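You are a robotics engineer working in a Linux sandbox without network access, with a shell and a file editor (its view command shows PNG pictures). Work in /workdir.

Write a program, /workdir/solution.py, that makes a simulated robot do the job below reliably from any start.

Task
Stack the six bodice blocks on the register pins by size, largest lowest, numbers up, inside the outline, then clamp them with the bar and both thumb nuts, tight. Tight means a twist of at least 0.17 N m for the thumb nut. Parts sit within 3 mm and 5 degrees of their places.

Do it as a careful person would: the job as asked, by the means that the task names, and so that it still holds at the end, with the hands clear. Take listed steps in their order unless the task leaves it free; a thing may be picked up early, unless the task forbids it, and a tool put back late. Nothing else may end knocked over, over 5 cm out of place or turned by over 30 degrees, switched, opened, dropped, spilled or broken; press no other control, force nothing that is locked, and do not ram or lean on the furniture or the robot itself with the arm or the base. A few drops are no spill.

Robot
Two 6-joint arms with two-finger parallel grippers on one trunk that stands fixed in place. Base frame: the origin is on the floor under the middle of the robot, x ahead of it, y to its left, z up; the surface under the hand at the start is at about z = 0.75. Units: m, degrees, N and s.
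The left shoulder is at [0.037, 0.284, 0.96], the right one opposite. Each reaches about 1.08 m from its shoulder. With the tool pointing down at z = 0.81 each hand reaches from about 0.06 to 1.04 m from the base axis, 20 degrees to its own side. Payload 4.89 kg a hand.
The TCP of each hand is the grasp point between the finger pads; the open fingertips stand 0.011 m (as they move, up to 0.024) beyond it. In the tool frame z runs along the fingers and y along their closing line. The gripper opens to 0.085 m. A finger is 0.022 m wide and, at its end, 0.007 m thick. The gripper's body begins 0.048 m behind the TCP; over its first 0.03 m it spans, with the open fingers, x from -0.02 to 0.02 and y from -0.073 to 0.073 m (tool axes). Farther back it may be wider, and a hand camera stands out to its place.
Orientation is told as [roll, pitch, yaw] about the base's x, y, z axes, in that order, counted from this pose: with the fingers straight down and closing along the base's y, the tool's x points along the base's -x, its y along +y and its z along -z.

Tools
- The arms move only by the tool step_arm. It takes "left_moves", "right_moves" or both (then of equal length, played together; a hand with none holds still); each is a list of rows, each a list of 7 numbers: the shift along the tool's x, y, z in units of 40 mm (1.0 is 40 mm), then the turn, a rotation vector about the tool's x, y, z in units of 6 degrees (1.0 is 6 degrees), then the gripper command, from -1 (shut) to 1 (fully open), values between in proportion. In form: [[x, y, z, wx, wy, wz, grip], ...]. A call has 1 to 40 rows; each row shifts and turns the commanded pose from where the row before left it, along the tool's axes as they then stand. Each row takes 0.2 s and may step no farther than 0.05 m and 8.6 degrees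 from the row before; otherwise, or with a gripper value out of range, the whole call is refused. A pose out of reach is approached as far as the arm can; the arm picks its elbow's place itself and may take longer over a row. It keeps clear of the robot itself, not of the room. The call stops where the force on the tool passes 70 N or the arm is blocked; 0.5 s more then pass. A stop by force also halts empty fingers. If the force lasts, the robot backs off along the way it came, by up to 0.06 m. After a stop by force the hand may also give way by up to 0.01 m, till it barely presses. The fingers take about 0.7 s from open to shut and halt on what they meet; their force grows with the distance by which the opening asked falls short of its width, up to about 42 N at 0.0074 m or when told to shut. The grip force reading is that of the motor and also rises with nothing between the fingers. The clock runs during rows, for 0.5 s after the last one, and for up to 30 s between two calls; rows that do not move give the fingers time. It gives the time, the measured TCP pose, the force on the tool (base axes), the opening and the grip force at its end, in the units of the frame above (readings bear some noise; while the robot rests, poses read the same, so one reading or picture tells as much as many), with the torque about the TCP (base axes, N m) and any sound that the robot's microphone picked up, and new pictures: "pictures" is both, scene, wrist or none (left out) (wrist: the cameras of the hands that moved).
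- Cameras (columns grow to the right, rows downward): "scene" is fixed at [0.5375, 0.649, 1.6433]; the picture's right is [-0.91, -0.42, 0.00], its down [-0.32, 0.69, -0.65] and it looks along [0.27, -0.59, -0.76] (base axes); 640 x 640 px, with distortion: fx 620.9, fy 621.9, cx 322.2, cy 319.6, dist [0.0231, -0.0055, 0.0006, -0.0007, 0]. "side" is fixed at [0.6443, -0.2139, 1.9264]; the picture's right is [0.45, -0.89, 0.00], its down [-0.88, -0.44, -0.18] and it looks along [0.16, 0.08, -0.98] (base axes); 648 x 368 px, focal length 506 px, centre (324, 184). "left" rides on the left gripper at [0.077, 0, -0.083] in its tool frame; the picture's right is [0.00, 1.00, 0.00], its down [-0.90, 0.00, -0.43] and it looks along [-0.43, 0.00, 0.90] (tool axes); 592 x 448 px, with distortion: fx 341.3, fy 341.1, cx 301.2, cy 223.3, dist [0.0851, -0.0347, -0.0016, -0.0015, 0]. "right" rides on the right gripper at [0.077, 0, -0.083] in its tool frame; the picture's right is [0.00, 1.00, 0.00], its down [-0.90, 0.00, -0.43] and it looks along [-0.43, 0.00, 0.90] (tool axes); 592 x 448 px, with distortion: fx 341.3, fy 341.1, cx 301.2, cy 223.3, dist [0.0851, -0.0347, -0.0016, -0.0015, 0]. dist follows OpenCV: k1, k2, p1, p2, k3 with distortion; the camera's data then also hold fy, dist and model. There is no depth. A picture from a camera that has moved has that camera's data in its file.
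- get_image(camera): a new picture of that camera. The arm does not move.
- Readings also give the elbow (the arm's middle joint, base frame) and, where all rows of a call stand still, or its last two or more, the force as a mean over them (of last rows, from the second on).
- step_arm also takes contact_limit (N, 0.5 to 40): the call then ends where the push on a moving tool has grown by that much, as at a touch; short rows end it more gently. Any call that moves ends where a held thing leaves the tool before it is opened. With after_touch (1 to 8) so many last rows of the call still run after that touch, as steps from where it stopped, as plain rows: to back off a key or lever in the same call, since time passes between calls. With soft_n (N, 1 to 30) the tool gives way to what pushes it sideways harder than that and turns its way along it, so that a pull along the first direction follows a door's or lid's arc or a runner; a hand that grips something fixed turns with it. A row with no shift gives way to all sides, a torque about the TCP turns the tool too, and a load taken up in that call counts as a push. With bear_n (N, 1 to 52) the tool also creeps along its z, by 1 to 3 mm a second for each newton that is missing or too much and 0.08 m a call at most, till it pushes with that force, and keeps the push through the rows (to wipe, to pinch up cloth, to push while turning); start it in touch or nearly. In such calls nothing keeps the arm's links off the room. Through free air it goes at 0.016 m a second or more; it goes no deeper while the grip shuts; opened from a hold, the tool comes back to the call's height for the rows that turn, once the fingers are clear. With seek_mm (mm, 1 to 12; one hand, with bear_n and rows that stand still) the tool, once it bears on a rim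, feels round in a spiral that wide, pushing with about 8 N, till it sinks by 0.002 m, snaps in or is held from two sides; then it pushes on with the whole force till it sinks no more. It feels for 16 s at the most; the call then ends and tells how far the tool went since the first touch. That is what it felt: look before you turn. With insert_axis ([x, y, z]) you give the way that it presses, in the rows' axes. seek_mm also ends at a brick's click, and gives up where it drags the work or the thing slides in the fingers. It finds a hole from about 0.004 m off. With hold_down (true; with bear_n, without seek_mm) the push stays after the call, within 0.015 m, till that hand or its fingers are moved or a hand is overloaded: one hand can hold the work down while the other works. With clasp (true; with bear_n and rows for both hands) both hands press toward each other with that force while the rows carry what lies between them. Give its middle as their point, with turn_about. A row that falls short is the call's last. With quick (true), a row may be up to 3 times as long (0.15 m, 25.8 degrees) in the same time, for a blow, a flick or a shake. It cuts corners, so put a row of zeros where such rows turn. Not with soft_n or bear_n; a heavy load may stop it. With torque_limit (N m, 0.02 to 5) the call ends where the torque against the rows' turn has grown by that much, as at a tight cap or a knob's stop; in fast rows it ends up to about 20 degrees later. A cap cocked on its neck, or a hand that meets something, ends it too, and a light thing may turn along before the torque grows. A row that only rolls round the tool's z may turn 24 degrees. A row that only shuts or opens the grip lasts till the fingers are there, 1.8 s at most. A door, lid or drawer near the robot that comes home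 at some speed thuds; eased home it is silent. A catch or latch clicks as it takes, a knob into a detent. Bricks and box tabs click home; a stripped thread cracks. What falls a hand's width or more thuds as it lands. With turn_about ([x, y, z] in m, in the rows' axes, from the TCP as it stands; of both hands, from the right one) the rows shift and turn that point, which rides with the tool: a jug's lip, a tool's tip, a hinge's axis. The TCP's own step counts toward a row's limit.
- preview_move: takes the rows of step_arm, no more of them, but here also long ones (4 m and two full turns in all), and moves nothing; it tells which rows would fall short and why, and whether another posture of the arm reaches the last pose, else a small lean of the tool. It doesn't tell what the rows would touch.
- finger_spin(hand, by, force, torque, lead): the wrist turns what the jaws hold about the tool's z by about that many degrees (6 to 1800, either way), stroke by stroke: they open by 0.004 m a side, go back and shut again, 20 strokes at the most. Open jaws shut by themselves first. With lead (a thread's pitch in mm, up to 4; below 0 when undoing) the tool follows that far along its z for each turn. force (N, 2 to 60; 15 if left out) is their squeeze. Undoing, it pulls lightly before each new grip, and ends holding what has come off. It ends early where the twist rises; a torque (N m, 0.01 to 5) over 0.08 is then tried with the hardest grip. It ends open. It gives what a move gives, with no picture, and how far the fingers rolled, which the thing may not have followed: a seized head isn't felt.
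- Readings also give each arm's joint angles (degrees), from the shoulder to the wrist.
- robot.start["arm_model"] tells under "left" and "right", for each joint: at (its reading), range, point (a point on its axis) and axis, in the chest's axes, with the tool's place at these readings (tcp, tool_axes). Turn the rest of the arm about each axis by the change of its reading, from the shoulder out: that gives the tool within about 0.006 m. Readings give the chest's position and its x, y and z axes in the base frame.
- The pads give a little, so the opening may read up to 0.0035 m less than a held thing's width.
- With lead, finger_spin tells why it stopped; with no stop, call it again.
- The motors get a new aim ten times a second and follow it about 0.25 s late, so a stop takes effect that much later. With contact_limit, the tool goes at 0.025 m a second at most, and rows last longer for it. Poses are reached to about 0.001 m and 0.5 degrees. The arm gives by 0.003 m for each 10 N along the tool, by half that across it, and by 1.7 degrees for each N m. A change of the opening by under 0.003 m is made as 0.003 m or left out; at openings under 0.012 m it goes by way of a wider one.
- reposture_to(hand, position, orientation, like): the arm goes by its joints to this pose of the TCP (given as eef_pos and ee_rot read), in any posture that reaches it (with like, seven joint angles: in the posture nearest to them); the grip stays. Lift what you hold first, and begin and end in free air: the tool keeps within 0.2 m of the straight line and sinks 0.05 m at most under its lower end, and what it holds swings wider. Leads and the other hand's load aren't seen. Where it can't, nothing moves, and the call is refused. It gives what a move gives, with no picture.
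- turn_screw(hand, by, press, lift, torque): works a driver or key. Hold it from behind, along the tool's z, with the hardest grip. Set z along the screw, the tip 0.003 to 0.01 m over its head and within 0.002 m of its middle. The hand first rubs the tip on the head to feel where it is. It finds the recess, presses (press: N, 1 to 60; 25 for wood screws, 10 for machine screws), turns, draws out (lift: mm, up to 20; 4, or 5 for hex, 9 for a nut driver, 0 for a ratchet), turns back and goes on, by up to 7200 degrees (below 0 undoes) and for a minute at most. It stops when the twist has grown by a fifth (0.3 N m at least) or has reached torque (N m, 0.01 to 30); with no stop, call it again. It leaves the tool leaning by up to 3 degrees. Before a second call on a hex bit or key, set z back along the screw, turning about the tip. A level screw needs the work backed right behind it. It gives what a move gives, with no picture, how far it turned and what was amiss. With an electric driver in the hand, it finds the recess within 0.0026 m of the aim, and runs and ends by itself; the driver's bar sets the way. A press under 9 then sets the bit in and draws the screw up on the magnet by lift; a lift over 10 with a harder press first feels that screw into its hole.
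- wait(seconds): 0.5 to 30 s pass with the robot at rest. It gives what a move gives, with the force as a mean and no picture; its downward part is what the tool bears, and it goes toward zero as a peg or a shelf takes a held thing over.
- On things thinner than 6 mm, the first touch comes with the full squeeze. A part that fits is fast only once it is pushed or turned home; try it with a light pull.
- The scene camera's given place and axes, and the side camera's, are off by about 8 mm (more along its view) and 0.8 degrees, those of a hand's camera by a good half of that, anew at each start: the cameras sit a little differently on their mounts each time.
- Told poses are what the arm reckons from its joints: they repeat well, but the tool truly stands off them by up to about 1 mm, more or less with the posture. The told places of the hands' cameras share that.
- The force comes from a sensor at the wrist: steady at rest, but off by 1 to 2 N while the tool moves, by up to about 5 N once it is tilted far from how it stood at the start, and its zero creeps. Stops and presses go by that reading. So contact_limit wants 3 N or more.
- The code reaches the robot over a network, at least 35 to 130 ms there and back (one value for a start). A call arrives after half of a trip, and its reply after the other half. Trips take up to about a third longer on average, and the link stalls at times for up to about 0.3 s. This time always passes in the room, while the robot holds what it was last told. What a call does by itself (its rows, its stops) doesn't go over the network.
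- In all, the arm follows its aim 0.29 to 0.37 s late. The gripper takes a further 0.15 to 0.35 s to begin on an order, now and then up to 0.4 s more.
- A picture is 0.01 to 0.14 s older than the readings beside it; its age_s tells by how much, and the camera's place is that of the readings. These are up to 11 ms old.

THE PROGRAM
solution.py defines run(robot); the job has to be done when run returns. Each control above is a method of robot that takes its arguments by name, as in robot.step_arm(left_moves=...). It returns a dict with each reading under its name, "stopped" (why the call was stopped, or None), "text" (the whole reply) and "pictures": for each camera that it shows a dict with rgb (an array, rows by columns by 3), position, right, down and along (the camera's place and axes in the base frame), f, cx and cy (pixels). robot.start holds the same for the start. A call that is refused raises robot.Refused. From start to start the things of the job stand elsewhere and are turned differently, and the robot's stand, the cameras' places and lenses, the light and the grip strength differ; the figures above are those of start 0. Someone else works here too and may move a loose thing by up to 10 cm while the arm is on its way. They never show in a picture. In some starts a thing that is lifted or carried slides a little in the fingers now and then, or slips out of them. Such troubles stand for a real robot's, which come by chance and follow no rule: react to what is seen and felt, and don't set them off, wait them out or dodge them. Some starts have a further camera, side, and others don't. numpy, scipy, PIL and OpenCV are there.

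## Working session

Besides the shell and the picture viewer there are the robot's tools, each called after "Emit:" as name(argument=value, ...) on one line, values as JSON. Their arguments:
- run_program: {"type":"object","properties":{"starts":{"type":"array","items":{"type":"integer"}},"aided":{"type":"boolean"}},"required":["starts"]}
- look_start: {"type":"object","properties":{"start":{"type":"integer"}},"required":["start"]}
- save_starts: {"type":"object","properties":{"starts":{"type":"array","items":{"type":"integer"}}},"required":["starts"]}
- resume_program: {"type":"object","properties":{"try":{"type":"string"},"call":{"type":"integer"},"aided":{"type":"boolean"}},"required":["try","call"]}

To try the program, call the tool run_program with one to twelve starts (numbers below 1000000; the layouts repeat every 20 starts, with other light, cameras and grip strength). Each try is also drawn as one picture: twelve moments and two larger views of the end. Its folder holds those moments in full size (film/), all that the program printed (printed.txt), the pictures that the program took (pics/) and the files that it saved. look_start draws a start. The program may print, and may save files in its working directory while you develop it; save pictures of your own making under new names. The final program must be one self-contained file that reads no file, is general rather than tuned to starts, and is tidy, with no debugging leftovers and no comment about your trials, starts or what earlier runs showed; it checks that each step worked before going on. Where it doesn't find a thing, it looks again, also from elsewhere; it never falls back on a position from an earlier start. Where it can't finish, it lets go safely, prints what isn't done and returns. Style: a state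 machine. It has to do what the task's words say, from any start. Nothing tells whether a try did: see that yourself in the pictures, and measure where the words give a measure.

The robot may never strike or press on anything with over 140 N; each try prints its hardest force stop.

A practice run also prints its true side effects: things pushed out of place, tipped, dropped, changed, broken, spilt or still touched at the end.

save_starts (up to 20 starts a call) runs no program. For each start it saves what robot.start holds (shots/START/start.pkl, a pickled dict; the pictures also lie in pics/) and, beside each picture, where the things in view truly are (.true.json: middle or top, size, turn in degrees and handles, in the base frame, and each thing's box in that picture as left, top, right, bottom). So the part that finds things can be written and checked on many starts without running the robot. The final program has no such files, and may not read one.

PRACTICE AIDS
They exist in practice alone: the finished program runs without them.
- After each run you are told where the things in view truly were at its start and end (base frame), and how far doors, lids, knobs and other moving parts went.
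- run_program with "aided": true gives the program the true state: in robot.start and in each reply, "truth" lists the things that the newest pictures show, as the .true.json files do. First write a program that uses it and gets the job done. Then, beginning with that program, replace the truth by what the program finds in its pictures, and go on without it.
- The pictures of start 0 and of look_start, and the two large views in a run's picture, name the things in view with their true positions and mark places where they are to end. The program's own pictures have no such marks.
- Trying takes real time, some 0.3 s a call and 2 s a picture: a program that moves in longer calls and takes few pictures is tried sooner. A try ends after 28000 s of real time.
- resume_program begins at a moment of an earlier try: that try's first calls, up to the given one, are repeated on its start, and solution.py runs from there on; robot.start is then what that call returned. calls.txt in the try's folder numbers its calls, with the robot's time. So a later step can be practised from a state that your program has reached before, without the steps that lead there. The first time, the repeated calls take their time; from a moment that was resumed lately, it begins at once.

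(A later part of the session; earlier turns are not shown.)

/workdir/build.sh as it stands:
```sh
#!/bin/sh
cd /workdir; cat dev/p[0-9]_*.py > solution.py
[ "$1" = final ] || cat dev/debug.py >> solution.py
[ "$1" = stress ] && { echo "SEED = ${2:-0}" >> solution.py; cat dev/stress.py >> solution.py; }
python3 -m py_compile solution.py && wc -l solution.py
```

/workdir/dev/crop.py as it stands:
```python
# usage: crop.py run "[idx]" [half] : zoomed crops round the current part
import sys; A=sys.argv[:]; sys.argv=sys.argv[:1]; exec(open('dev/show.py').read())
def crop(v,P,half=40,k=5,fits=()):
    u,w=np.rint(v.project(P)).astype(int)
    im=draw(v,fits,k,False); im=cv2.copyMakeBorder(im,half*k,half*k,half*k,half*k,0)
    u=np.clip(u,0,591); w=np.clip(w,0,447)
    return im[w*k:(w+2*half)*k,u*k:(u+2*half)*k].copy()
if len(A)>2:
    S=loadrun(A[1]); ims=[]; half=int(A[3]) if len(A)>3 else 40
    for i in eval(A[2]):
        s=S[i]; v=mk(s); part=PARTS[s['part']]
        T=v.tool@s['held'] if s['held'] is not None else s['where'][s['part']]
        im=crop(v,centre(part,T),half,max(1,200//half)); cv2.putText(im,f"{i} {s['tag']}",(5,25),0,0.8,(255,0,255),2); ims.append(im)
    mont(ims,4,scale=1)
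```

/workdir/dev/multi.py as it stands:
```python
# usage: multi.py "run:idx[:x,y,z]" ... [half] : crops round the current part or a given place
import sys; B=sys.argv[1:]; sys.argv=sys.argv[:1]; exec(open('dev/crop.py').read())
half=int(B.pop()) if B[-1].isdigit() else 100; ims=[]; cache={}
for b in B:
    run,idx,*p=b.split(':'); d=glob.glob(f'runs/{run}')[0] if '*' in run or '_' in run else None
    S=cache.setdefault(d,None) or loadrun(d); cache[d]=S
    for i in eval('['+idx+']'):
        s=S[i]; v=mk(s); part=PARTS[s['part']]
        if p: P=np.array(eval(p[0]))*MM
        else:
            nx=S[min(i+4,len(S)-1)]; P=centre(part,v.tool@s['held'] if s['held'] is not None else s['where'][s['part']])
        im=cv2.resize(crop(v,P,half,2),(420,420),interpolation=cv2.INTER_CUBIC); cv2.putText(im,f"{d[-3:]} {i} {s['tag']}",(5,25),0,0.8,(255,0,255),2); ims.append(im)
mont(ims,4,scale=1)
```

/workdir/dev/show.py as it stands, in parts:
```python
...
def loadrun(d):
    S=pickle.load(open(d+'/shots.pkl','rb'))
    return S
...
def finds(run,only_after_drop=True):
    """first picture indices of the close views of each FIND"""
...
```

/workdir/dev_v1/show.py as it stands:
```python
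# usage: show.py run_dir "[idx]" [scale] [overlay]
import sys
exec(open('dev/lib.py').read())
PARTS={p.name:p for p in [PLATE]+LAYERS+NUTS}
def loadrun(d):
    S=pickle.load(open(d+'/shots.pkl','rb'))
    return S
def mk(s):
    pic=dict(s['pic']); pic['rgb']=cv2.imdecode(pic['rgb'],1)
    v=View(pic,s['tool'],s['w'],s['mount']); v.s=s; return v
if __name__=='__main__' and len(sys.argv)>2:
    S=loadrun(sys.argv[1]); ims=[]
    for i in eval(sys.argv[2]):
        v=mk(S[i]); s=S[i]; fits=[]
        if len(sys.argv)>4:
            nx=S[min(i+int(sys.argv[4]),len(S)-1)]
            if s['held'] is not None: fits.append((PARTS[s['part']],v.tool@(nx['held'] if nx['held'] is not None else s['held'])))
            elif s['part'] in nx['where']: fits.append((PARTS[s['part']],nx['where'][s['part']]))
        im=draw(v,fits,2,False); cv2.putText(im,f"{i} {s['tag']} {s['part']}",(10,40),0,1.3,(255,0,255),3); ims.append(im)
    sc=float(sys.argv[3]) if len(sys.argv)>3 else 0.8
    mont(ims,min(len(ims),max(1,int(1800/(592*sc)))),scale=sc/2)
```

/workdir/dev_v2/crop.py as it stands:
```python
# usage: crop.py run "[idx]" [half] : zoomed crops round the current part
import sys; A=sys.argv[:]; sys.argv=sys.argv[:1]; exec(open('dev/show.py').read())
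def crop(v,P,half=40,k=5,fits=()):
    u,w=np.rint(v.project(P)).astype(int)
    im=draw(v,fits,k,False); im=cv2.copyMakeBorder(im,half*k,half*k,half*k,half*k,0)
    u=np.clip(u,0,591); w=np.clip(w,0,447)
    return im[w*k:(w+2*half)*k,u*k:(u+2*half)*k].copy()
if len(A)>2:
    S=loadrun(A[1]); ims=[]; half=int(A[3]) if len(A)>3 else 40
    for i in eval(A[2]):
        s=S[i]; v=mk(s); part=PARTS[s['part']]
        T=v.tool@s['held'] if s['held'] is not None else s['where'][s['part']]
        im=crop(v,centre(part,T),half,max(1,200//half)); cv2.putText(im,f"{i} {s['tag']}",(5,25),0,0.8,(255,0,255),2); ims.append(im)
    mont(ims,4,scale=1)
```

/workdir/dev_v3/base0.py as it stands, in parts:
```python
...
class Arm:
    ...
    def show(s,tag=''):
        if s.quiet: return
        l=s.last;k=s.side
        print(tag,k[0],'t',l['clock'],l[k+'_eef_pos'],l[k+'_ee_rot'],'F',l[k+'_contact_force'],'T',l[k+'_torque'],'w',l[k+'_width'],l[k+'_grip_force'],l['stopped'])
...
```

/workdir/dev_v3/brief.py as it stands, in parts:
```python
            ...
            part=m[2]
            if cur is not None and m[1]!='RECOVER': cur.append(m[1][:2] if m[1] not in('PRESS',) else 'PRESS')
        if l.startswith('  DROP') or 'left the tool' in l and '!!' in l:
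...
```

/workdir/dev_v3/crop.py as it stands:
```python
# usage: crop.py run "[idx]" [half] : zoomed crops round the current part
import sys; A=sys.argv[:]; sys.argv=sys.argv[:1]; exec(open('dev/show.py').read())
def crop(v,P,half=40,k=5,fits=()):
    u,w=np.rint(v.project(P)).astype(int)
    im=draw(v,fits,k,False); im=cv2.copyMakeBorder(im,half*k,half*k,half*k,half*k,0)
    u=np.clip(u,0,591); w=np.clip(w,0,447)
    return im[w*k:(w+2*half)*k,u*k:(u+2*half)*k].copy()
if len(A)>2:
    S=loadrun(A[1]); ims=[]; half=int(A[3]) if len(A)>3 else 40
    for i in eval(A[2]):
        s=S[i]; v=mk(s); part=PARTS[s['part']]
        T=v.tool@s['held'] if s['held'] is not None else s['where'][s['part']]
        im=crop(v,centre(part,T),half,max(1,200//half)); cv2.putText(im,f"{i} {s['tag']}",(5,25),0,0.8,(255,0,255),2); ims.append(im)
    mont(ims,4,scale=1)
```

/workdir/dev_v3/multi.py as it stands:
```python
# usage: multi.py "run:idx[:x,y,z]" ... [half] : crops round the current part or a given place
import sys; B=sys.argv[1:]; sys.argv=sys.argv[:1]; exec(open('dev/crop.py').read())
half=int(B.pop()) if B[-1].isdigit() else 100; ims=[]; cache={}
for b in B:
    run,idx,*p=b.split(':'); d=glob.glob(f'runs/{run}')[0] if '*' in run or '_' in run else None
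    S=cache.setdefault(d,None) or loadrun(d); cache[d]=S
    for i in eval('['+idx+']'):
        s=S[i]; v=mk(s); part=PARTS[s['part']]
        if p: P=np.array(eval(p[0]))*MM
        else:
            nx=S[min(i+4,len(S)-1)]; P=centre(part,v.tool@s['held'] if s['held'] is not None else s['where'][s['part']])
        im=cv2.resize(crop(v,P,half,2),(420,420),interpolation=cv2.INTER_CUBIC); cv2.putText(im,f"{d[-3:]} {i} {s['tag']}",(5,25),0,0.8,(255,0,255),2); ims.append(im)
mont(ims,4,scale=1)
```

Emit:
resume_program(try="runs/028_start209", call=204)

```text
start 209: the program ran to its end; ended at 650 s after 100 calls; force stops 0; side effects: none; picture: runs/029_start209/film.png
truly, at the start (base frame, m): register plate middle [0.783, 0.242, 0.785], turned -93.0 degrees; bodice block middle [0.776, 0.472, 0.77], turned -95.0 degrees; bodice block middle [0.779, 0.1, 0.77], turned -92.0 degrees; bodice block middle [0.773, 0.384, 0.77], turned -91.0 degrees; bodice block middle [0.777, -0.084, 0.77], turned -91.0 degrees; bodice block middle [0.776, 0.569, 0.77], turned -90.0 degrees; bodice block middle [0.776, 0.012, 0.77], turned -87.0 degrees; clamp bar middle [0.668, 0.436, 0.771], turned -2.0 degrees; thumb nut middle [0.675, 0.14, 0.766], turned 97.0 degrees; thumb nut middle [0.621, 0.045, 0.757], turned 139.0 degrees; bar parts board middle [0.744, 0.474, 0.758], turned -92.0 degrees; top rail middle [0.688, -0.275, 0.772], turned -90.0 degrees; binding reel middle [0.791, -0.192, 0.786], turned 0.0 degrees; nut parts board middle [0.748, 0.008, 0.758], turned -90.0 degrees; binding reel middle [0.791, -0.246, 0.786], turned 0.0 degrees; reel parts board middle [0.748, -0.3, 0.758], turned -90.0 degrees
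truly, at the end (base frame, m): register plate middle [0.783, 0.242, 0.785], turned -93.0 degrees; bodice block middle [0.791, 0.241, 0.769], turned -93.0 degrees; bodice block middle [0.791, 0.242, 0.775], turned -93.0 degrees; bodice block middle [0.789, 0.243, 0.781], turned -93.0 degrees; bodice block middle [0.789, 0.243, 0.787], turned -93.0 degrees; bodice block middle [0.789, 0.245, 0.793], turned -92.0 degrees; bodice block middle [0.788, 0.245, 0.799], turned -92.0 degrees; clamp bar middle [0.668, 0.437, 0.771], turned -2.0 degrees; thumb nut middle [0.675, 0.14, 0.766], turned 97.0 degrees; thumb nut middle [0.621, 0.045, 0.757], turned 139.0 degrees; nut parts board middle [0.748, 0.008, 0.758], turned -90.0 degrees; bar parts board middle [0.744, 0.474, 0.758], turned -92.0 degrees; end knob middle [0.688, -0.418, 0.769], turned -90.0 degrees; back pattern piece middle [1.069, 0.02, 0.751], its own corners [[0.916, 0.074, 0.75], [0.982, -0.107, 0.75], [1.285, 0.062, 0.753], [1.285, 0.087, 0.753]], 100% lying open; grading ruler middle [1.122, 0.121, 0.751], turned -98.0 degrees; binding reel middle [0.791, -0.192, 0.786], turned 0.0 degrees
Not done: the clamp bar is not in place; the first thumb nut is not in place; the second thumb nut is not in place; the first thumb nut is not tight; the second thumb nut is not tight
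```

```bash
cd /workdir && head -30 runs/029_start209/log.txt | cut -c1-170; python3 dev/resume.py runs/028_start218 246 "clamp bar"
```

```text
FIND block 12 #0 t444
    best_fit block 12 [0, 1, 2] sup 0.17 h 0.27 w 0.09 vis 1.00 [778.1 -10.1 777. ] yaw -98.9 tilt 25.9 d [-0.1 -0.1 -0.5  0.8  0.5 -0.1]
    best_fit block 12 [0, 1, 2] sup 0.78 h 0.80 w 0.75 vis 1.00 [755.1 -33.1 764.7] yaw -77.4 tilt 0.1 d [ 0.   0.  -0.1 -0.1 -0.   0. ]
PUSH block 12 #4 t452
    #10 r t473 to [830.7 -15.3 784. ] el 42 err [-0.2  0.5  0.7 -0.1  0.2  0. ] F [-0.4, -0.1, 0.4] w 0.0 g 17.7 4 
    #11 r t477 to [782.7 -32.7 784. ] el 59 err [ 0.3  0.7  1.1 -0.   0.1  0. ] F [-0.4, 0.4, 0.2] w 0.0 g 17.4 5 
    #12 r t478 to [785.5 -31.7 784. ] el 58 err [ 0.6  1.   0.4 -0.1  0.2  0. ] F [-0.8, 0.1, -0.4] w 0.0 g 18.3 5 
FIND block 12 #14 t481
    best_fit block 12 [3, 4, 5] sup 0.39 h 0.18 w 0.33 vis 1.00 [710.3 -45.2 767.1] yaw -79.0 tilt 7.1 d [-0.3  1.8  0.3 -0.2 -0.1 -1.5]
    best_fit block 12 [3, 4, 5] sup 0.78 h 0.68 w 0.73 vis 1.00 [710.9 -39.7 765.2] yaw -85.5 tilt 0.4 d [ 0.   0.  -0.   0.1 -0.   0. ]
    plan left rpy [ 0. -0.  5.] grip [ 0.  0. 90.] [ 7.9  1.6 15.5] joints [-26.  64.  90.  31.   1.] rest False cpu 3.7
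PICK block 12 #18 t489
    fit block 12 [6, 7] sup 0.81 h 0.83 w 0.75 vis 1.00 [711.3 -39.9 764.2] yaw -85.5 tilt 0.4 d [ 0.4 -0.2 -1.  -0.   0.  -0. ]
    #26 l t513 to [713.4 -47.7 779.7] el 64 err [-0.5  0.7  0.3 -0.1  0.1 -0.2] F [0.5, -0.2, 0.8] w 0.0651 g 0.1 5 
    #28 l t517 to [713.4 -47.7 799.7] el 63 err [ 0.4  0.2  0.3  0.2  0.2 -0.3] F [0.4, -0.1, -0.5] w 0.0508 g 32.4 12 
ALIGN block 12 #30 t520
    best_fit block 12 [9] sup 0.82 h 0.88 w 0.82 vis 0.82 [805.8 321.  871.4] yaw -92.9 tilt 0.4 d [ 0.2  0.6  0.5  0.4  0.3 -0.2]
    fit block 12 [9] sup 0.82 h 0.87 w 0.82 vis 0.82 [805.9 321.  871.2] yaw -93.0 tilt 0.1 d [ 0.3  0.5  0.3  0.   0.1 -0.3]
    fit register plate [8, 9] sup 0.92 h 0.92 w 0.90 vis 0.83 [781.  252.1 766. ] yaw -92.8 tilt 0.0 d [ 0.   0.2  0.1 -0.   0.  -0. ]
    best_fit block 12 [10] sup 0.82 h 0.85 w 0.82 vis 0.82 [781.8 252.1 834.1] yaw -92.9 tilt 0.8 d [-0.3  0.1  0.6  0.6  0.4  0.2]
    fit block 12 [10] sup 0.80 h 0.84 w 0.80 vis 0.82 [781.9 252.1 833.8] yaw -92.9 tilt 0.4 d [-0.2  0.1  0.3  0.2  0.3  0.2]
    fit register plate [8, 9, 10] sup 0.93 h 0.92 w 0.90 vis 0.83 [781.  252.1 766. ] yaw -92.8 tilt 0.0 d [ 0.  0.  0.  0.  0. -0.]
INSERT block 12 #34 t528
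    #35 l t529 to [781.7 244.1 845.4] el 76 err [-0.2 -0.8 -0.   0.3  0.2 -0.1] F [0.1, 0.0, 0.2] w 0.0508 g 33.0  
    #36 l t530 to [781.7 244.1 844.4] el 76 err [-0.6  0.2  0.2  0.3  0.2 -0.1] F [0.1, 0.0, 0.0] w 0.0508 g 32.4  
    #37 l t532 to [781.7 244.1 836.4] el 77 err [-0.4  0.5 -0.4  0.3  0.2 -0.1] F [0.2, -0.3, 0.5] w 0.0508 g 33.5 4 
    #38 l t535 to [781.7 244.1 805.4] el 78 err [-0.   0.6 -0.1  0.3  0.2 -0.1] F [0.1, 0.0, 1.2] w 0.0508 g 33.2 16 
    #40 l t538 to [781.7 244.1 820.4] el 77 err [-0.2  0.6 -0.4  0.3  0.2 -0.1] F [0.0, -0.1, -0.4] w 0.0656 g 0.0  
CHECK block 12 #42 t540
    fit register plate [11, 12] sup 0.89 h 0.89 w 0.84 vis 1.00 [781.1 252.1 765.9] yaw -92.8 tilt 0.0 d [ 0.1 -0.  -0.1  0.   0.  -0. ]
1798 solution.py
```

Emit:
resume_program(try="runs/028_start218", call=616)

```text
start 218: the program ran to its end; ended at 1777 s after 148 calls; force stops 0; side effects: none; picture: runs/030_start218/film.png
truly, at the start (base frame, m): register plate middle [0.79, 0.14, 0.785], turned -90.0 degrees; bodice block middle [0.797, 0.367, 0.77], turned -96.0 degrees; bodice block middle [0.779, 0.0, 0.77], turned -92.0 degrees; bodice block middle [0.791, 0.279, 0.77], turned -92.0 degrees; bodice block middle [0.777, -0.184, 0.77], turned -91.0 degrees; bodice block middle [0.799, 0.463, 0.77], turned -91.0 degrees; bodice block middle [0.776, -0.088, 0.77], turned -87.0 degrees; clamp bar middle [0.688, 0.334, 0.771], turned -3.0 degrees; thumb nut middle [0.641, 0.174, 0.757], turned -34.0 degrees; thumb nut middle [0.623, -0.094, 0.757], turned 66.0 degrees; binding reel middle [0.791, -0.292, 0.786], turned 0.0 degrees; top rail middle [0.688, -0.375, 0.772], turned -90.0 degrees; binding reel middle [0.791,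 -0.346, 0.786], turned 0.0 degrees; nut parts board middle [0.748, -0.092, 0.758], turned -90.0 degrees; binding reel middle [0.791, -0.4, 0.786], turned 0.0 degrees; reel parts board middle [0.748, -0.4, 0.758], turned -90.0 degrees
truly, at the end (base frame, m): register plate middle [0.79, 0.14, 0.785], turned -90.0 degrees; bodice block middle [0.797, 0.14, 0.769], turned -90.0 degrees; bodice block middle [0.797, 0.14, 0.775], turned -90.0 degrees; bodice block middle [0.797, 0.141, 0.781], turned -90.0 degrees; bodice block middle [0.797, 0.142, 0.787], turned -90.0 degrees; bodice block middle [0.795, 0.143, 0.793], turned -90.0 degrees; bodice block middle [0.795, 0.144, 0.799], turned -90.0 degrees; clamp bar middle [0.787, 0.15, 0.806], turned -90.0 degrees; thumb nut middle [0.641, 0.174, 0.757], turned -34.0 degrees; thumb nut middle [0.623, -0.094, 0.757], turned 66.0 degrees; nut parts board middle [0.749, -0.096, 0.758], turned -91.0 degrees; bar parts board middle [0.765, 0.37, 0.758], turned -93.0 degrees; end knob middle [0.688, -0.518, 0.769], turned -90.0 degrees; back pattern piece middle [1.069, -0.08, 0.751], its own corners [[0.916, -0.026, 0.75], [0.982, -0.207, 0.75], [1.285, -0.038, 0.753], [1.285, -0.013, 0.753]], 100% lying open; top rail middle [0.688, -0.375, 0.772], turned -90.0 degrees; grading ruler middle [1.154, 0.048, 0.751], turned -104.0 degrees
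Not done: the first thumb nut is not in place; the second thumb nut is not in place; the first thumb nut is not tight; the second thumb nut is not tight
```

```bash
cd /workdir && grep -v '^       ' runs/030_start218/log.txt | grep -v 'sup 0.[0-3]' | cut -c1-170 | head -90
```

```text
FIND clamp bar #0 t1414
    best_fit clamp bar [0, 1, 2] sup 0.90 h 0.00 w 0.76 vis 1.00 [804.   57.6 757.4] yaw -83.9 tilt 90.7 d [ 0.1  0.3 -0.3  2.4  0.1 -0. ]
PUSH clamp bar #4 t1423
    #8 l t1437 to [747.7  61.6 775.8] el 71 err [-0.1 -0.8 -0.5  0.   0.   0. ] F [0.0, -0.1, 1.3] w 0.0 g 33.9 4 
    #9 l t1440 to [778.7  61.6 775.8] el 64 err [-0.3 -0.1 -0.2  0.   0.   0. ] F [0.4, 0.2, 1.0] w 0.0 g 34.0 5 
    #10 l t1441 to [775.7  61.6 775.8] el 64 err [-0.4 -0.6 -0.9  0.   0.   0. ] F [0.5, 0.5, 0.9] w 0.0 g 34.1 5 
FIND clamp bar #12 t1444
    best_fit clamp bar [3, 4, 5] sup 0.97 h 0.00 w 0.95 vis 1.00 [826.4  56.9 758.3] yaw 87.6 tilt 87.1 d [ 0.  -0.1  0.1 -1.1 -0.  -0. ]
PUSH clamp bar #16 t1452
    #20 l t1464 to [876.1  42.7 784. ] el 28 err [-0.5 -0.  -0.3  0.   0.1 -0.1] F [0.8, -0.1, 1.2] w 0.0 g 34.7 4 
    #21 l t1467 to [847.   53.3 784. ] el 43 err [-0.1 -0.  -0.3  0.   0.1 -0.1] F [0.7, -0.1, 0.7] w 0.0 g 34.9 5 
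    #22 l t1468 to [849.8  52.3 784. ] el 42 err [-0.4 -0.3 -0.2  0.1  0.2 -0.1] F [0.2, -0.2, 1.3] w 0.0 g 35.0 5 
FIND clamp bar #24 t1471
    best_fit clamp bar [6, 7, 8] sup 0.51 h 0.00 w 0.37 vis 1.00 [801.9  67.8 757.2] yaw 39.5 tilt 88.4 d [ 0.1  0.2 -0.3  1.7  0.1 -0. ]
    best_fit clamp bar [6, 7, 8] sup 0.95 h 0.00 w 0.92 vis 1.00 [824.7  60.9 757.3] yaw 94.1 tilt 87.6 d [-0.   0.   0.   0.2  0.1  0. ]
PUSH clamp bar #28 t1479
    #32 l t1492 to [768.2  64.9 775.8] el 67 err [-0.2 -0.4  7.8 -0.1  0.  -0.1] F [0.5, -0.1, 2.4] w 0.0 g 35.0 4 row 12 (left hand): the force on the tool changed by as
    #34 l t1496 to [799.2  64.9 785.6] el 59 err [-0.1 -0.2 -0.3 -0.1  0.  -0.1] F [0.1, 0.1, 1.0] w 0.0 g 35.1 5 
    #35 l t1498 to [796.2  64.9 785.6] el 59 err [ 0.4 -0.9 -0.4 -0.1 -0.1 -0.1] F [0.5, 0.2, 1.6] w 0.0 g 35.3 5 
FIND clamp bar #37 t1500
    best_fit clamp bar [9, 10, 11] sup 0.96 h 0.00 w 0.94 vis 1.00 [848.   62.  758.1] yaw 95.2 tilt 87.0 d [-0.  -0.   0.  -0.1 -0.   0. ]
PUSH clamp bar #41 t1509
    #45 l t1520 to [792.4  65.9 775.8] el 61 err [ 0.2  0.8  7.8 -0.   0.1  0.1] F [0.9, -0.3, 2.2] w 0.0 g 25.0 4 row 12 (left hand): the force on the tool changed by as
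    #47 l t1523 to [823.4  65.9 785.6] el 52 err [-0.2 -0.5  0.1  0.3 -0.1 -0.3] F [0.2, -0.3, 1.1] w 0.0 g 25.2 5 
    #48 l t1525 to [820.4  65.9 785.6] el 53 err [-0.  -0.5  0.2  0.3 -0.1 -0.3] F [0.5, 0.3, 1.0] w 0.0 g 25.5 5 
FIND clamp bar #50 t1528
    best_fit clamp bar [12, 13, 14] sup 0.48 h 0.08 w 0.45 vis 1.00 [872.5  63.2 754.7] yaw -74.2 tilt 125.6 d [ 0.6  2.  -2.8 37.9  7.2  8.4]
    best_fit clamp bar [12, 13, 14] sup 0.96 h 0.00 w 0.93 vis 1.00 [871.9  64.8 757.9] yaw 103.9 tilt 87.2 d [-0.   0.  -0.   0.1  0.  -0. ]
PUSH clamp bar #54 t1536
    #58 l t1550 to [814.6  58.7 775.8] el 54 err [-0.6  0.1  0.5  0.1  0.2  0.2] F [0.2, 0.2, 0.8] w 0.0 g 31.7 4 
    #59 l t1552 to [845.1  64.1 775.8] el 45 err [-10.3  -2.9   0.7  -0.    0.1   0.1] F [2.2, -2.8, 0.8] w 0.0 g 31.4 5 row 10 (left hand): the force on the tool changed
    #60 l t1553 to [831.8  60.7 776.5] el 49 err [-0.8  0.9 -0.1  0.1  0.   0.1] F [1.2, -1.2, 0.8] w 0.0 g 31.1 5 
FIND clamp bar #62 t1556
    best_fit clamp bar [15, 16, 17] sup 0.78 h 0.00 w 0.75 vis 1.00 [872.5  61.8 757.9] yaw 104.8 tilt 86.8 d [ 0.  -0.   0.  -0.1 -0.   0. ]
    best_fit clamp bar [15, 16, 17] sup 0.97 h 0.00 w 0.95 vis 1.00 [885.2  64.5 758. ] yaw 100.2 tilt 87.1 d [ 0.  -0.   0.  -0.2 -0.   0. ]
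PUSH clamp bar #66 t1565
    #70 l t1579 to [829.2  58.7 775.8] el 50 err [-0.5  0.1  0.1 -0.1  0.1  0. ] F [0.0, 0.0, 0.8] w 0.0 g 35.7 4 
    #71 l t1582 to [859.7  64.1 775.8] el 40 err [-8.7 -2.6 -0.3 -0.1  0.1 -0.1] F [1.5, -2.4, 1.2] w 0.0 g 35.5 5 row 11 (left hand): the force on the tool changed by as
    #72 l t1583 to [848.   61.  775.5] el 44 err [-0.2  0.5  0.4 -0.1 -0.1  0. ] F [1.4, -1.9, 0.9] w 0.0 g 35.0 5 
FIND clamp bar #74 t1586
    best_fit clamp bar [18, 19, 20] sup 0.66 h 0.00 w 0.63 vis 1.00 [881.8  60.8 757.9] yaw 88.1 tilt 88.0 d [-2.5 -0.3 -0.   0.1 -0.1  0.1]
    best_fit clamp bar [18, 19, 20] sup 0.95 h 0.00 w 0.93 vis 1.00 [902.2  63.5 757.9] yaw 95.4 tilt 87.6 d [-0.   0.   0.   0.1  0.   0. ]
    plan right rpy [ -0.  43. -82.] grip [  0. -45. 180.] [12.5 -0.   8.5] joints [ 12.  14.  47. -95.   1.] rest False cpu 2.5
PICK clamp bar #78 t1595
    fit clamp bar [21, 22] sup 0.91 h 0.00 w 0.90 vis 1.00 [902.9  63.2 759. ] yaw 98.2 tilt 88.1 d [ 0.7 -0.3  1.1  0.5 -0.  -0.1]
    #86 r t1617 to [904.   55.2 771.8] el 14 err [ 0.1 -0.6 -0.2 -0.3  0.1  0. ] F [0.0, 0.1, -0.2] w 0.0852 g 0.1 5 
    #88 r t1622 to [904.   55.2 791.8] el 15 err [-0.2  0.  -0.2 -0.3  0.1  0. ] F [0.0, 0.7, -0.9] w 0.074 g 43.7 12 
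ALIGN clamp bar #90 t1624
    best_fit clamp bar [24] sup 0.89 h 0.00 w 0.89 vis 0.88 [716.6 161.2 869. ] yaw -99.9 tilt 41.2 d [ 0.2  0.4 -1.2  4.2 -5.7 -4.9]
    fit clamp bar [24] sup 0.40 h 0.00 w 0.40 vis 0.88 [716.4 160.7 870.1] yaw -90.6 tilt 45.4 d [-0.  -0.  -0.   0.   0.  -0.5]
    fit register plate [23, 24] sup 0.80 h 0.48 w 0.74 vis 1.00 [787.1 149.8 765.7] yaw -90.0 tilt 0.0 d [ 0.5 -0.2 -0.   0.  -0.   0. ]
    best_fit clamp bar [25] sup 0.89 h 0.00 w 0.89 vis 0.84 [788.2 146.5 834.8] yaw -84.6 tilt 6.5 d [ 0.4 -3.9  1.  -6.3  0.1  5.3]
    fit clamp bar [25] sup 0.67 h 0.00 w 0.67 vis 0.88 [787.7 150.5 834.2] yaw -89.5 tilt 0.3 d [-0.   0.1  0.3 -0.1  0.   0.4]
    fit register plate [23, 24, 25] sup 0.73 h 0.37 w 0.61 vis 1.00 [787.2 149.7 766. ] yaw -90.0 tilt 0.0 d [ 0.1 -0.   0.3 -0.  -0.  -0. ]
INSERT clamp bar #94 t1638
    #95 r t1639 to [789.  136.6 841.6] el 49 err [-0.2  0.6  0.3 -0.2  0.   0. ] F [0.0, 0.8, -0.3] w 0.074 g 43.5  
    #96 r t1640 to [789.  136.6 840.6] el 49 err [-0.2 -0.3  0.  -0.3  0.   0. ] F [0.2, 0.8, -0.8] w 0.074 g 43.9  
    #97 r t1642 to [789.  136.6 832.6] el 49 err [-0.2 -0.2  5.9 -0.2  0.1  0.1] F [-0.4, 1.0, 1.2] w 0.074 g 43.0 4 row 7 (right hand): the force on the tool changed by 
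    #98 SEEK False t1660 went [ 1.7 -2.1 -0.3  0.3  0.  -0.6] 
    #99 r t1661 to [790.5 134.3 850.2] el 49 err [-0.1 -0.7 -3.5 -0.1  0.1  0.5] F [-0.5, 0.7, -1.0] w 0.074 g 43.7 12 
ALIGN clamp bar #99 t1661
    best_fit clamp bar [27] sup 0.95 h 0.00 w 0.95 vis 0.88 [716.6 153.8 868.4] yaw -90.8 tilt 34.8 d [-0.   1.3 -0.6  6.4  1.   1.1]
    fit clamp bar [27] sup 0.78 h 0.00 w 0.78 vis 0.88 [716.6 152.4 868.8] yaw -93.1 tilt 41.2 d [ 0.  -0.1 -0.1  0.1 -0.  -0.3]
    fit register plate [26, 27] sup 0.81 h 0.44 w 0.76 vis 1.00 [787.2 150.1 765.6] yaw -90.0 tilt 0.0 d [-0.   0.3 -0.4  0.  -0.  -0. ]
    best_fit clamp bar [28] sup 0.87 h 0.00 w 0.87 vis 0.91 [787.  151.7 834. ] yaw -79.4 tilt 6.2 d [-0.7  1.5  0.9  6.1  2.  10.7]
    fit clamp bar [28] sup 0.63 h 0.00 w 0.63 vis 0.88 [787.6 150.3 833.4] yaw -89.9 tilt 0.2 d [-0.   0.1  0.3 -0.  -0.   0.1]
    fit register plate [26, 27, 28] sup 0.74 h 0.39 w 0.60 vis 1.00 [787.2 150.  766. ] yaw -90.0 tilt 0.0 d [ 0.  -0.1  0.3 -0.  -0.  -0. ]
INSERT clamp bar #105 t1673
    #106 r t1675 to [789.  136.8 841.4] el 49 err [ 0.6  0.1  0.5 -0.2 -0.1  0.1] F [-0.4, 0.9, -0.8] w 0.074 g 43.2  
    #107 r t1676 to [789.  136.8 840.4] el 49 err [-0.5 -0.   0.3 -0.2 -0.1  0.1] F [-0.2, 1.0, -0.6] w 0.074 g 43.5  
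    #108 r t1678 to [789.  136.8 832.4] el 50 err [-0.4 -0.   5.7 -0.1 -0.   0.1] F [-0.4, 1.2, 0.6] w 0.074 g 44.2 4 row 7 (right hand): the force on the tool changed by
    #109 SEEK False t1695 went [ 1.7 -2.   0.   0.6  0.2 -0.8] 
    #110 r t1697 to [790.3 134.8 850.1] el 50 err [ 0.6 -1.5 -2.9 -0.5 -0.1  0.5] F [-0.3, 0.9, -0.6] w 0.074 g 43.7 12 
ALIGN clamp bar #110 t1697
SET_DOWN clamp bar #110 t1697
    #115 r t1711 to [674.5 333.  772.5] el 36 err [-0.6  0.5 13.   0.3 -0.5  0.2] F [-2.4, -1.1, 2.4] w 0.074 g 44.0 4 row 15 (right hand): the force on the tool changed 
    #117 r t1714 to [664.  332.6 796.7] el 40 err [-0.2 -0.2 -0.5  0.   0.   0. ] F [-1.9, -1.2, 1.4] w 0.0852 g 0.1  
FIND clamp bar #119 t1716
    best_fit clamp bar [29, 30, 31] sup 0.75 h 0.85 w 0.71 vis 1.00 [685.8 334.6 774.6] yaw -175.8 tilt 1.7 d [-0.  0.  0. -0.  0.  0.]
    plan left rpy [ -2.  -0. -86.] grip [ 0.  0. 90.] [ 0.  6. 13.] joints [  4.  99.  90. -90.   1.] rest False cpu 0.2
PICK clamp bar #124 t1730
    fit clamp bar [32, 33] sup 0.80 h 0.56 w 0.79 vis 1.00 [685.6 334.4 774.4] yaw -175.5 tilt 1.7 d [-0.3 -0.2 -0.2 -0.5 -0.1  0.3]
    #130 l t1743 to [686.4 328.6 787.5] el 99 err [0.8 0.3 0.5 0.3 0.1 0.1] F [0.1, -0.1, 0.7] w 0.0304 g 0.2 5 
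    #132 l t1747 to [686.4 328.6 807.5] el 99 err [0.6 0.4 0.4 0.3 0.1 0.1] F [-0.3, -0.3, 0.0] w 0.016 g 43.7 12 
ALIGN clamp bar #134 t1750
    best_fit clamp bar [35] sup 0.75 h 0.67 w 0.75 vis 0.63 [807.3 220.6 871.9] yaw -89.6 tilt 2.9 d [0.2 0.4 0.6 2.6 0.8 0.5]
    fit clamp bar [35] sup 0.70 h 0.61 w 0.70 vis 0.63 [807.5 220.5 871.5] yaw -89.7 tilt 0.3 d [0.3 0.4 0.2 0.  0.2 0.4]
    fit register plate [34, 35] sup 0.91 h 0.93 w 0.89 vis 0.82 [786.8 149.8 765.9] yaw -90.0 tilt 0.0 d [-0.4 -0.2 -0.1  0.   0.   0. ]
    best_fit clamp bar [36] sup 0.71 h 0.55 w 0.71 vis 0.62 [786.9 150.1 836. ] yaw -90.0 tilt 3.7 d [-0.7  0.4  1.8  2.9  2.  -0.3]
    fit clamp bar [36] sup 0.62 h 0.45 w 0.62 vis 0.64 [787.7 149.8 834.2] yaw -89.6 tilt 0.3 d [ 0.2  0.1 -0.   0.   0.2  0.1]
```

```bash
cd /workdir && rm -rf runs/029*/pics runs/030*/pics && ./build.sh stress 2
```

```text
1824 solution.py
```

Emit:
run_program(starts=[201,203,206,217])

```text
start 201: the program ran to its end; ended at 2769 s after 1087 calls; force stops 0; side effects: none; picture: runs/031_start201/film.png
truly, at the start (base frame, m): register plate middle [0.829, 0.19, 0.785], turned -98.0 degrees; bodice block middle [0.872, 0.431, 0.77], turned -89.0 degrees; bodice block middle [0.829, 0.05, 0.77], turned -92.0 degrees; bodice block middle [0.878, 0.343, 0.77], turned -85.0 degrees; bodice block middle [0.827, -0.134, 0.77], turned -91.0 degrees; bodice block middle [0.861, 0.527, 0.77], turned -84.0 degrees; bodice block middle [0.826, -0.038, 0.77], turned -87.0 degrees; clamp bar middle [0.768, 0.384, 0.771], turned 4.0 degrees; thumb nut middle [0.707, 0.095, 0.766], turned 170.0 degrees; thumb nut middle [0.678, -0.025, 0.762], turned -92.0 degrees; bar parts board middle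 [0.84, 0.43, 0.758], turned -86.0 degrees; top rail middle [0.738, -0.325, 0.772], turned -90.0 degrees; binding reel middle [0.841, -0.242, 0.786], turned 0.0 degrees; nut parts board middle [0.798, -0.042, 0.758], turned -90.0 degrees; binding reel middle [0.841, -0.296, 0.786], turned 0.0 degrees; reel parts board middle [0.798, -0.35, 0.758], turned -90.0 degrees
truly, at the end (base frame, m): register plate middle [0.829, 0.191, 0.785], turned -98.0 degrees; bodice block middle [0.837, 0.19, 0.769], turned -98.0 degrees; bodice block middle [0.836, 0.19, 0.775], turned -98.0 degrees; bodice block middle [0.835, 0.191, 0.781], turned -99.0 degrees; bodice block middle [0.836, 0.192, 0.787], turned -97.0 degrees; bodice block middle [0.835, 0.193, 0.793], turned -97.0 degrees; bodice block middle [0.835, 0.194, 0.799], turned -98.0 degrees; clamp bar middle [0.854, 0.245, 0.77], turned -99.0 degrees; thumb nut middle [0.707, 0.095, 0.766], turned 170.0 degrees; thumb nut middle [0.678, -0.025, 0.762], turned -92.0 degrees; end knob middle [0.738, -0.468, 0.769], turned -90.0 degrees; top rail middle [0.738, -0.325, 0.772], turned -90.0 degrees
align: dropped on purpose
align: dropped on purpose
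pick: the fingers missed the block 16
align: dropped on purpose
align: dropped on purpose
pick: the left arm did not get there: stopped in row 1 (left hand): the held thing left the tool; the commanded pose is now the measured one
align: the left arm did not get there: stopped in row 8 (left hand): the held thing left the tool; the commanded pose is now the measured one
align: dropped on purpose
align: dropped on purpose
hand_over: the left arm did not get there: stopped in row 11 (left hand): the held thing left the tool; the commanded pose is now the measured one
align: dropped on purpose
Not done: the clamp bar is not in place; the first thumb nut is not in place; the second thumb nut is not in place; the first thumb nut is not tight; the second thumb nut is not tight

start 203: the program ran to its end; ended at 1210 s after 391 calls; force stops 0; side effects: none; picture: runs/031_start203/film.png
truly, at the start (base frame, m): register plate middle [0.725, 0.135, 0.785], turned -89.0 degrees; bodice block middle [0.723, 0.368, 0.77], turned -94.0 degrees; bodice block middle [0.729, 0.0, 0.77], turned -92.0 degrees; bodice block middle [0.721, 0.28, 0.77], turned -90.0 degrees; bodice block middle [0.727, -0.184, 0.77], turned -91.0 degrees; bodice block middle [0.721, 0.465, 0.77], turned -89.0 degrees; bodice block middle [0.726, -0.088, 0.77], turned -87.0 degrees; clamp bar middle [0.615, 0.331, 0.771], turned -1.0 degrees; thumb nut middle [0.618, 0.018, 0.766], turned 165.0 degrees; thumb nut middle [0.584, -0.06, 0.76], turned -51.0 degrees; binding reel middle [0.741, -0.346, 0.786], turned 0.0 degrees; binding reel middle [0.741, -0.4, 0.786], turned 0.0 degrees; binding reel middle [0.741, -0.292, 0.786], turned 0.0 degrees; top rail middle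 [0.638, -0.375, 0.772], turned -90.0 degrees; binding reel middle [0.741, -0.454, 0.786], turned 0.0 degrees; reel parts board middle [0.698, -0.4, 0.758], turned -90.0 degrees
truly, at the end (base frame, m): register plate middle [0.725, 0.135, 0.785], turned -89.0 degrees; bodice block middle [0.777, 0.201, 0.769], turned -89.0 degrees; bodice block middle [0.729, 0.0, 0.77], turned -92.0 degrees; bodice block middle [0.721, 0.28, 0.77], turned -90.0 degrees; bodice block middle [0.727, -0.184, 0.77], turned -91.0 degrees; bodice block middle [0.721, 0.465, 0.77], turned -89.0 degrees; bodice block middle [0.726, -0.088, 0.77], turned -87.0 degrees; clamp bar middle [0.615, 0.331, 0.771], turned -1.0 degrees; thumb nut middle [0.618, 0.018, 0.766], turned 165.0 degrees; thumb nut middle [0.584, -0.06, 0.76], turned -51.0 degrees; end knob middle [0.638, -0.518, 0.769], turned -90.0 degrees; top rail middle [0.638, -0.375, 0.772], turned -90.0 degrees; binding reel middle [0.741, -0.508, 0.786], turned 0.0 degrees; binding reel middle [0.741, -0.454, 0.786], turned 0.0 degrees; reel parts board middle [0.698, -0.4, 0.758], turned -90.0 degrees; binding reel middle [0.741, -0.4, 0.786], turned 0.0 degrees
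pick: the left arm did not get there: stopped in row 4 (left hand): the held thing left the tool; the commanded pose is now the measured one
align: dropped on purpose
Not done: the block 18 is not in place; the block 16 is not in place; the block 14 is not in place; the block 12 is not in place; the block 10 is not in place; the block 8 is not in place; the clamp bar is not in place; the first thumb nut is not in place; the second thumb nut is not in place; the first thumb nut is not tight; the second thumb nut is not tight

start 206: the program ran to its end; ended at 2144 s after 861 calls; force stops 0; side effects: ruler was pushed out of place; picture: runs/031_start206/film.png
truly, at the start (base frame, m): register plate middle [0.815, 0.093, 0.785], turned -92.0 degrees; bodice block middle [0.909, 0.329, 0.77], turned -92.0 degrees; bodice block middle [0.829, -0.05, 0.77], turned -92.0 degrees; bodice block middle [0.91, 0.241, 0.77], turned -88.0 degrees; bodice block middle [0.827, -0.234, 0.77], turned -91.0 degrees; bodice block middle [0.905, 0.426, 0.77], turned -87.0 degrees; bodice block middle [0.826, -0.138, 0.77], turned -87.0 degrees; clamp bar middle [0.803, 0.289, 0.771], turned 1.0 degrees; thumb nut middle [0.702, 0.006, 0.761], turned -158.0 degrees; thumb nut middle [0.723, -0.188, 0.766], turned 124.0 degrees; top rail middle [0.738, -0.425, 0.772], turned -90.0 degrees; binding reel middle [0.841, -0.342, 0.786], turned 0.0 degrees; binding reel middle [0.841, -0.396, 0.786], turned 0.0 degrees; nut parts board middle [0.798, -0.142, 0.758], turned -90.0 degrees; binding reel middle [0.841, -0.45, 0.786], turned 0.0 degrees; reel parts board middle [0.798, -0.45, 0.758], turned -90.0 degrees
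truly, at the end (base frame, m): register plate middle [0.815, 0.093, 0.785], turned -92.0 degrees; bodice block middle [0.823, 0.092, 0.769], turned -92.0 degrees; bodice block middle [0.823, 0.094, 0.775], turned -92.0 degrees; bodice block middle [0.822, 0.094, 0.781], turned -92.0 degrees; bodice block middle [0.821, 0.095, 0.787], turned -92.0 degrees; bodice block middle [0.82, 0.096, 0.793], turned -92.0 degrees; bodice block middle [0.821, 0.048, 0.78], turned -87.0 degrees; clamp bar middle [0.803, 0.289, 0.771], turned 1.0 degrees; thumb nut middle [0.708, -0.001, 0.757], turned -132.0 degrees; thumb nut middle [0.759, -0.173, 0.766], turned 112.0 degrees; top rail middle [0.738, -0.425, 0.772], turned -90.0 degrees; end knob middle [0.738, -0.568, 0.769], turned -90.0 degrees; reel parts board middle [0.798, -0.45, 0.758], turned -90.0 degrees
align: dropped on purpose
pick: the block 18 is not in the fingers
align: dropped on purpose
push: there is no way to take the block 16
pick: the fingers missed the block 16
align: dropped on purpose
align: the left arm did not get there: stopped in row 4 (left hand): the held thing left the tool; the commanded pose is now the measured one
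align: dropped on purpose
pick: the left arm did not get there: stopped in row 3 (left hand): the held thing left the tool; the commanded pose is now the measured one
align: dropped on purpose
align: dropped on purpose
Not done: the block 8 is not in place; the clamp bar is not in place; the first thumb nut is not in place; the second thumb nut is not in place; the first thumb nut is not tight; the second thumb nut is not tight

start 217: the program ran to its end; ended at 1416 s after 560 calls; force stops 0; side effects: none; picture: runs/031_start217/film.png
truly, at the start (base frame, m): register plate middle [0.677, 0.185, 0.785], turned -92.0 degrees; bodice block middle [0.689, 0.435, 0.77], turned -93.0 degrees; bodice block middle [0.679, 0.05, 0.77], turned -92.0 degrees; bodice block middle [0.687, 0.347, 0.77], turned -89.0 degrees; bodice block middle [0.677, -0.134, 0.77], turned -91.0 degrees; bodice block middle [0.686, 0.532, 0.77], turned -88.0 degrees; bodice block middle [0.676, -0.038, 0.77], turned -87.0 degrees; clamp bar middle [0.581, 0.397, 0.771], turned 0.0 degrees; thumb nut middle [0.559, 0.25, 0.757], turned -127.0 degrees; thumb nut middle [0.533, -0.024, 0.759], turned -57.0 degrees; binding reel middle [0.691, -0.242, 0.786], turned 0.0 degrees; top rail middle [0.588, -0.325, 0.772], turned -90.0 degrees; binding reel middle [0.691, -0.296, 0.786], turned 0.0 degrees; nut parts board middle [0.648, -0.042, 0.758], turned -90.0 degrees; bar parts board middle [0.657, 0.437, 0.758], turned -90.0 degrees; binding reel middle [0.691, -0.35, 0.786], turned 0.0 degrees
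truly, at the end (base frame, m): register plate middle [0.677, 0.185, 0.785], turned -92.0 degrees; bodice block middle [0.684, 0.185, 0.769], turned -93.0 degrees; bodice block middle [0.683, 0.185, 0.775], turned -92.0 degrees; bodice block middle [0.683, 0.186, 0.781], turned -92.0 degrees; bodice block middle [0.67, 0.272, 0.761], turned 85.0 degrees; bodice block middle [0.686, 0.531, 0.77], turned -88.0 degrees; bodice block middle [0.676, -0.038, 0.77], turned -87.0 degrees; clamp bar middle [0.581, 0.397, 0.771], turned 0.0 degrees; thumb nut middle [0.559, 0.25, 0.757], turned -127.0 degrees; thumb nut middle [0.533, -0.024, 0.759], turned -57.0 degrees; end knob middle [0.588, -0.468, 0.769], turned -90.0 degrees; binding reel middle [0.691, -0.458, 0.786], turned 0.0 degrees; top rail middle [0.588, -0.325, 0.772], turned -90.0 degrees; bar parts board middle [0.657, 0.436, 0.758], turned -90.0 degrees; binding reel middle [0.691, -0.404, 0.786], turned 0.0 degrees; binding reel middle [0.691, -0.35, 0.786], turned 0.0 degrees
align: dropped on purpose
align: dropped on purpose
align: dropped on purpose
align: dropped on purpose
Not done: the block 12 is not in place; the block 10 is not in place; the block 8 is not in place; the clamp bar is not in place; the first thumb nut is not in place; the second thumb nut is not in place; the first thumb nut is not tight; the second thumb nut is not tight
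```

```bash
cd /workdir && rm -rf runs/031*/pics && sed -i "s/m\[1\]\[:2\] if m\[1\] not in('PRESS',) else 'PRESS'/m[1][:2] if m[1] not in('PRESS','PUSH') else m[1]/" dev/brief.py && python3 dev/brief.py 031
```

```text
== 031_start201 Not done: the clamp bar is not in place; the first thumb nut
   22:block 18 <drop> FI sweep sweep FI PUSH FI PUSH FI PUSH FI sweep sweep FI sweep sweep FI sweep sweep FI sweep sweep FI PUSH FI PUSH FI sweep sweep FI PUSH FI PUSH FI (9deg z762) PI AL IN CH
   211:block 16 <drop> FI (11deg z772) PI !fingers missed block 16')! FI (0deg z772) PI AL IN CH
   253:block 14 <drop> FI PUSH FI PUSH FI PUSH FI PUSH FI (19deg z762) PI AL IN CH
   316:block 12 <drop> FI (171deg z765) PI HA SE FI (0deg z773) PI <SLIP> FI (0deg z773) PI AL <SLIP> FI (1deg z773) PI AL IN CH
   406:block 10 <drop> FI (14deg z772) PI AL IN CH
   440:block 8 <drop> FI (172deg z763) PI HA <SLIP> FI (172deg z765) PI HA SE FI (0deg z774) PI AL IN CH
   506:clamp bar <drop> FI sweep sweep FI sweep sweep FI sweep sweep FI sweep sweep FI sweep sweep FI sweep sweep FI sweep sweep FI sweep sweep FI sweep sweep FI sweep sweep FI sweep sweep FI sweep sweep FI sweep sweep FI sweep sweep FI sweep sweep FI sweep sweep FI sweep sweep FI sweep sweep FI sweep sweep FI
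== 031_start203 Not done: the block 18 is not in place; the block 16 is not 
   23:block 18 <SLIP> FI (10deg z770) PI AL <drop> FI PUSH FI PUSH FI sweep sweep FI sweep sweep FI sweep sweep FI sweep sweep FI sweep sweep FI sweep sweep FI sweep sweep FI sweep sweep FI sweep sweep FI sweep sweep FI sweep sweep FI sweep sweep FI sweep sweep FI sweep sweep FI sweep sweep FI sweep sweep FI
== 031_start206 Not done: the block 8 is not in place; the clamp bar is not 
   23:block 18 <drop> FI PUSH FI (11deg z772) PI !block 18 is not in fingers')! FI (12deg z772) PI AL IN CH
   73:block 16 <drop> FI PUSH FI PUSH FI PUSH FI PUSH !there is no way to take block 16')! FI PUSH FI (1deg z765) PI !fingers missed block 16')! FI PUSH FI (1deg z765) PI AL IN CH
   154:block 14 <drop> FI (172deg z765) PI HA SE FI (5deg z770) PI AL <SLIP> FI (8deg z770) PI AL SE FI (6deg z770) PI AL IN CH
   231:block 12 <drop> FI (0deg z773) PI AL IN CH PRESS CH
   275:block 10 <SLIP> FI (15deg z773) PI AL <drop> FI (2deg z772) PI AL IN CH
   320:block 8 <drop> FI sweep sweep FI sweep sweep FI sweep sweep FI sweep sweep FI sweep sweep FI sweep sweep FI sweep sweep FI sweep sweep FI sweep sweep FI sweep sweep FI sweep sweep FI sweep sweep FI sweep sweep FI sweep sweep FI sweep sweep FI sweep sweep FI sweep sweep FI sweep sweep FI sweep sweep FI
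== 031_start217 Not done: the block 12 is not in place; the block 10 is not 
   23:block 18 <drop> FI PUSH FI PUSH FI PUSH FI (12deg z770) PI AL IN CH
   78:block 16 <drop> FI (9deg z770) PI AL IN CH
   114:block 14 <drop> FI PUSH FI PUSH FI PUSH FI PUSH FI (12deg z770) PI AL IN CH
   177:block 12 <drop> FI PUSH FI sweep sweep FI PUSH FI sweep sweep FI PUSH FI PUSH FI PUSH FI PUSH FI PUSH FI sweep sweep FI PUSH FI PUSH FI sweep sweep FI sweep sweep FI PUSH FI sweep sweep FI sweep sweep FI PUSH FI sweep sweep FI
```

```bash
cd /workdir && cat > /tmp/t.py <<'E'
import sys; sys.argv=sys.argv[:1]; exec(open('dev/show.py').read())
for run in sorted(glob.glob('runs/031_*')):
    S=loadrun(run); d={}
    for i in finds(run): d.setdefault(S[i[0]]['part'],[]).append(i[0])
    print(run,d)
E
python3 /tmp/t.py
```

```text
runs/031_start201 {'block 18': [31, 46, 49, 52, 55, 70, 85, 100, 115, 118, 121, 136, 139, 142], 'block 16': [157, 162], 'block 14': [177, 180, 183, 186, 189], 'block 12': [205, 214, 219, 224], 'block 10': [254], 'block 8': [270, 276, 285], 'clamp bar': [301, 316, 331, 346, 361, 376, 391, 406, 421, 436, 451, 466, 481, 496, 511, 526, 541, 556, 571]}
runs/031_start203 {'block 18': [31, 36, 39, 42, 57, 72, 87, 102, 117, 132, 147, 162, 177, 192, 207, 222, 237, 252, 267]}
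runs/031_start206 {'block 18': [31, 34, 39], 'block 16': [54, 57, 60, 63, 66, 69, 74, 77], 'block 14': [93, 102, 107, 112], 'block 12': [127], 'block 10': [144, 149], 'block 8': [165, 180, 195, 210, 225, 240, 255, 270, 285, 300, 315, 330, 345, 360, 375, 390, 405, 420, 435]}
runs/031_start217 {'block 18': [31, 34, 37, 40], 'block 16': [55], 'block 14': [70, 73, 76, 79, 82], 'block 12': [98, 101, 116, 119, 134, 137, 140, 143, 146, 149, 164, 167, 170, 185, 200, 203, 218, 233, 236]}
```

```bash
cd /workdir && python3 dev/multi.py 031_start201:301,302,303:854,245,770 031_start203:36,42,43:777,201,769 031_start206:165,166,167:821,48,780 031_start217:98,99,236:670,272,761 110
```

```text
(no output)
```

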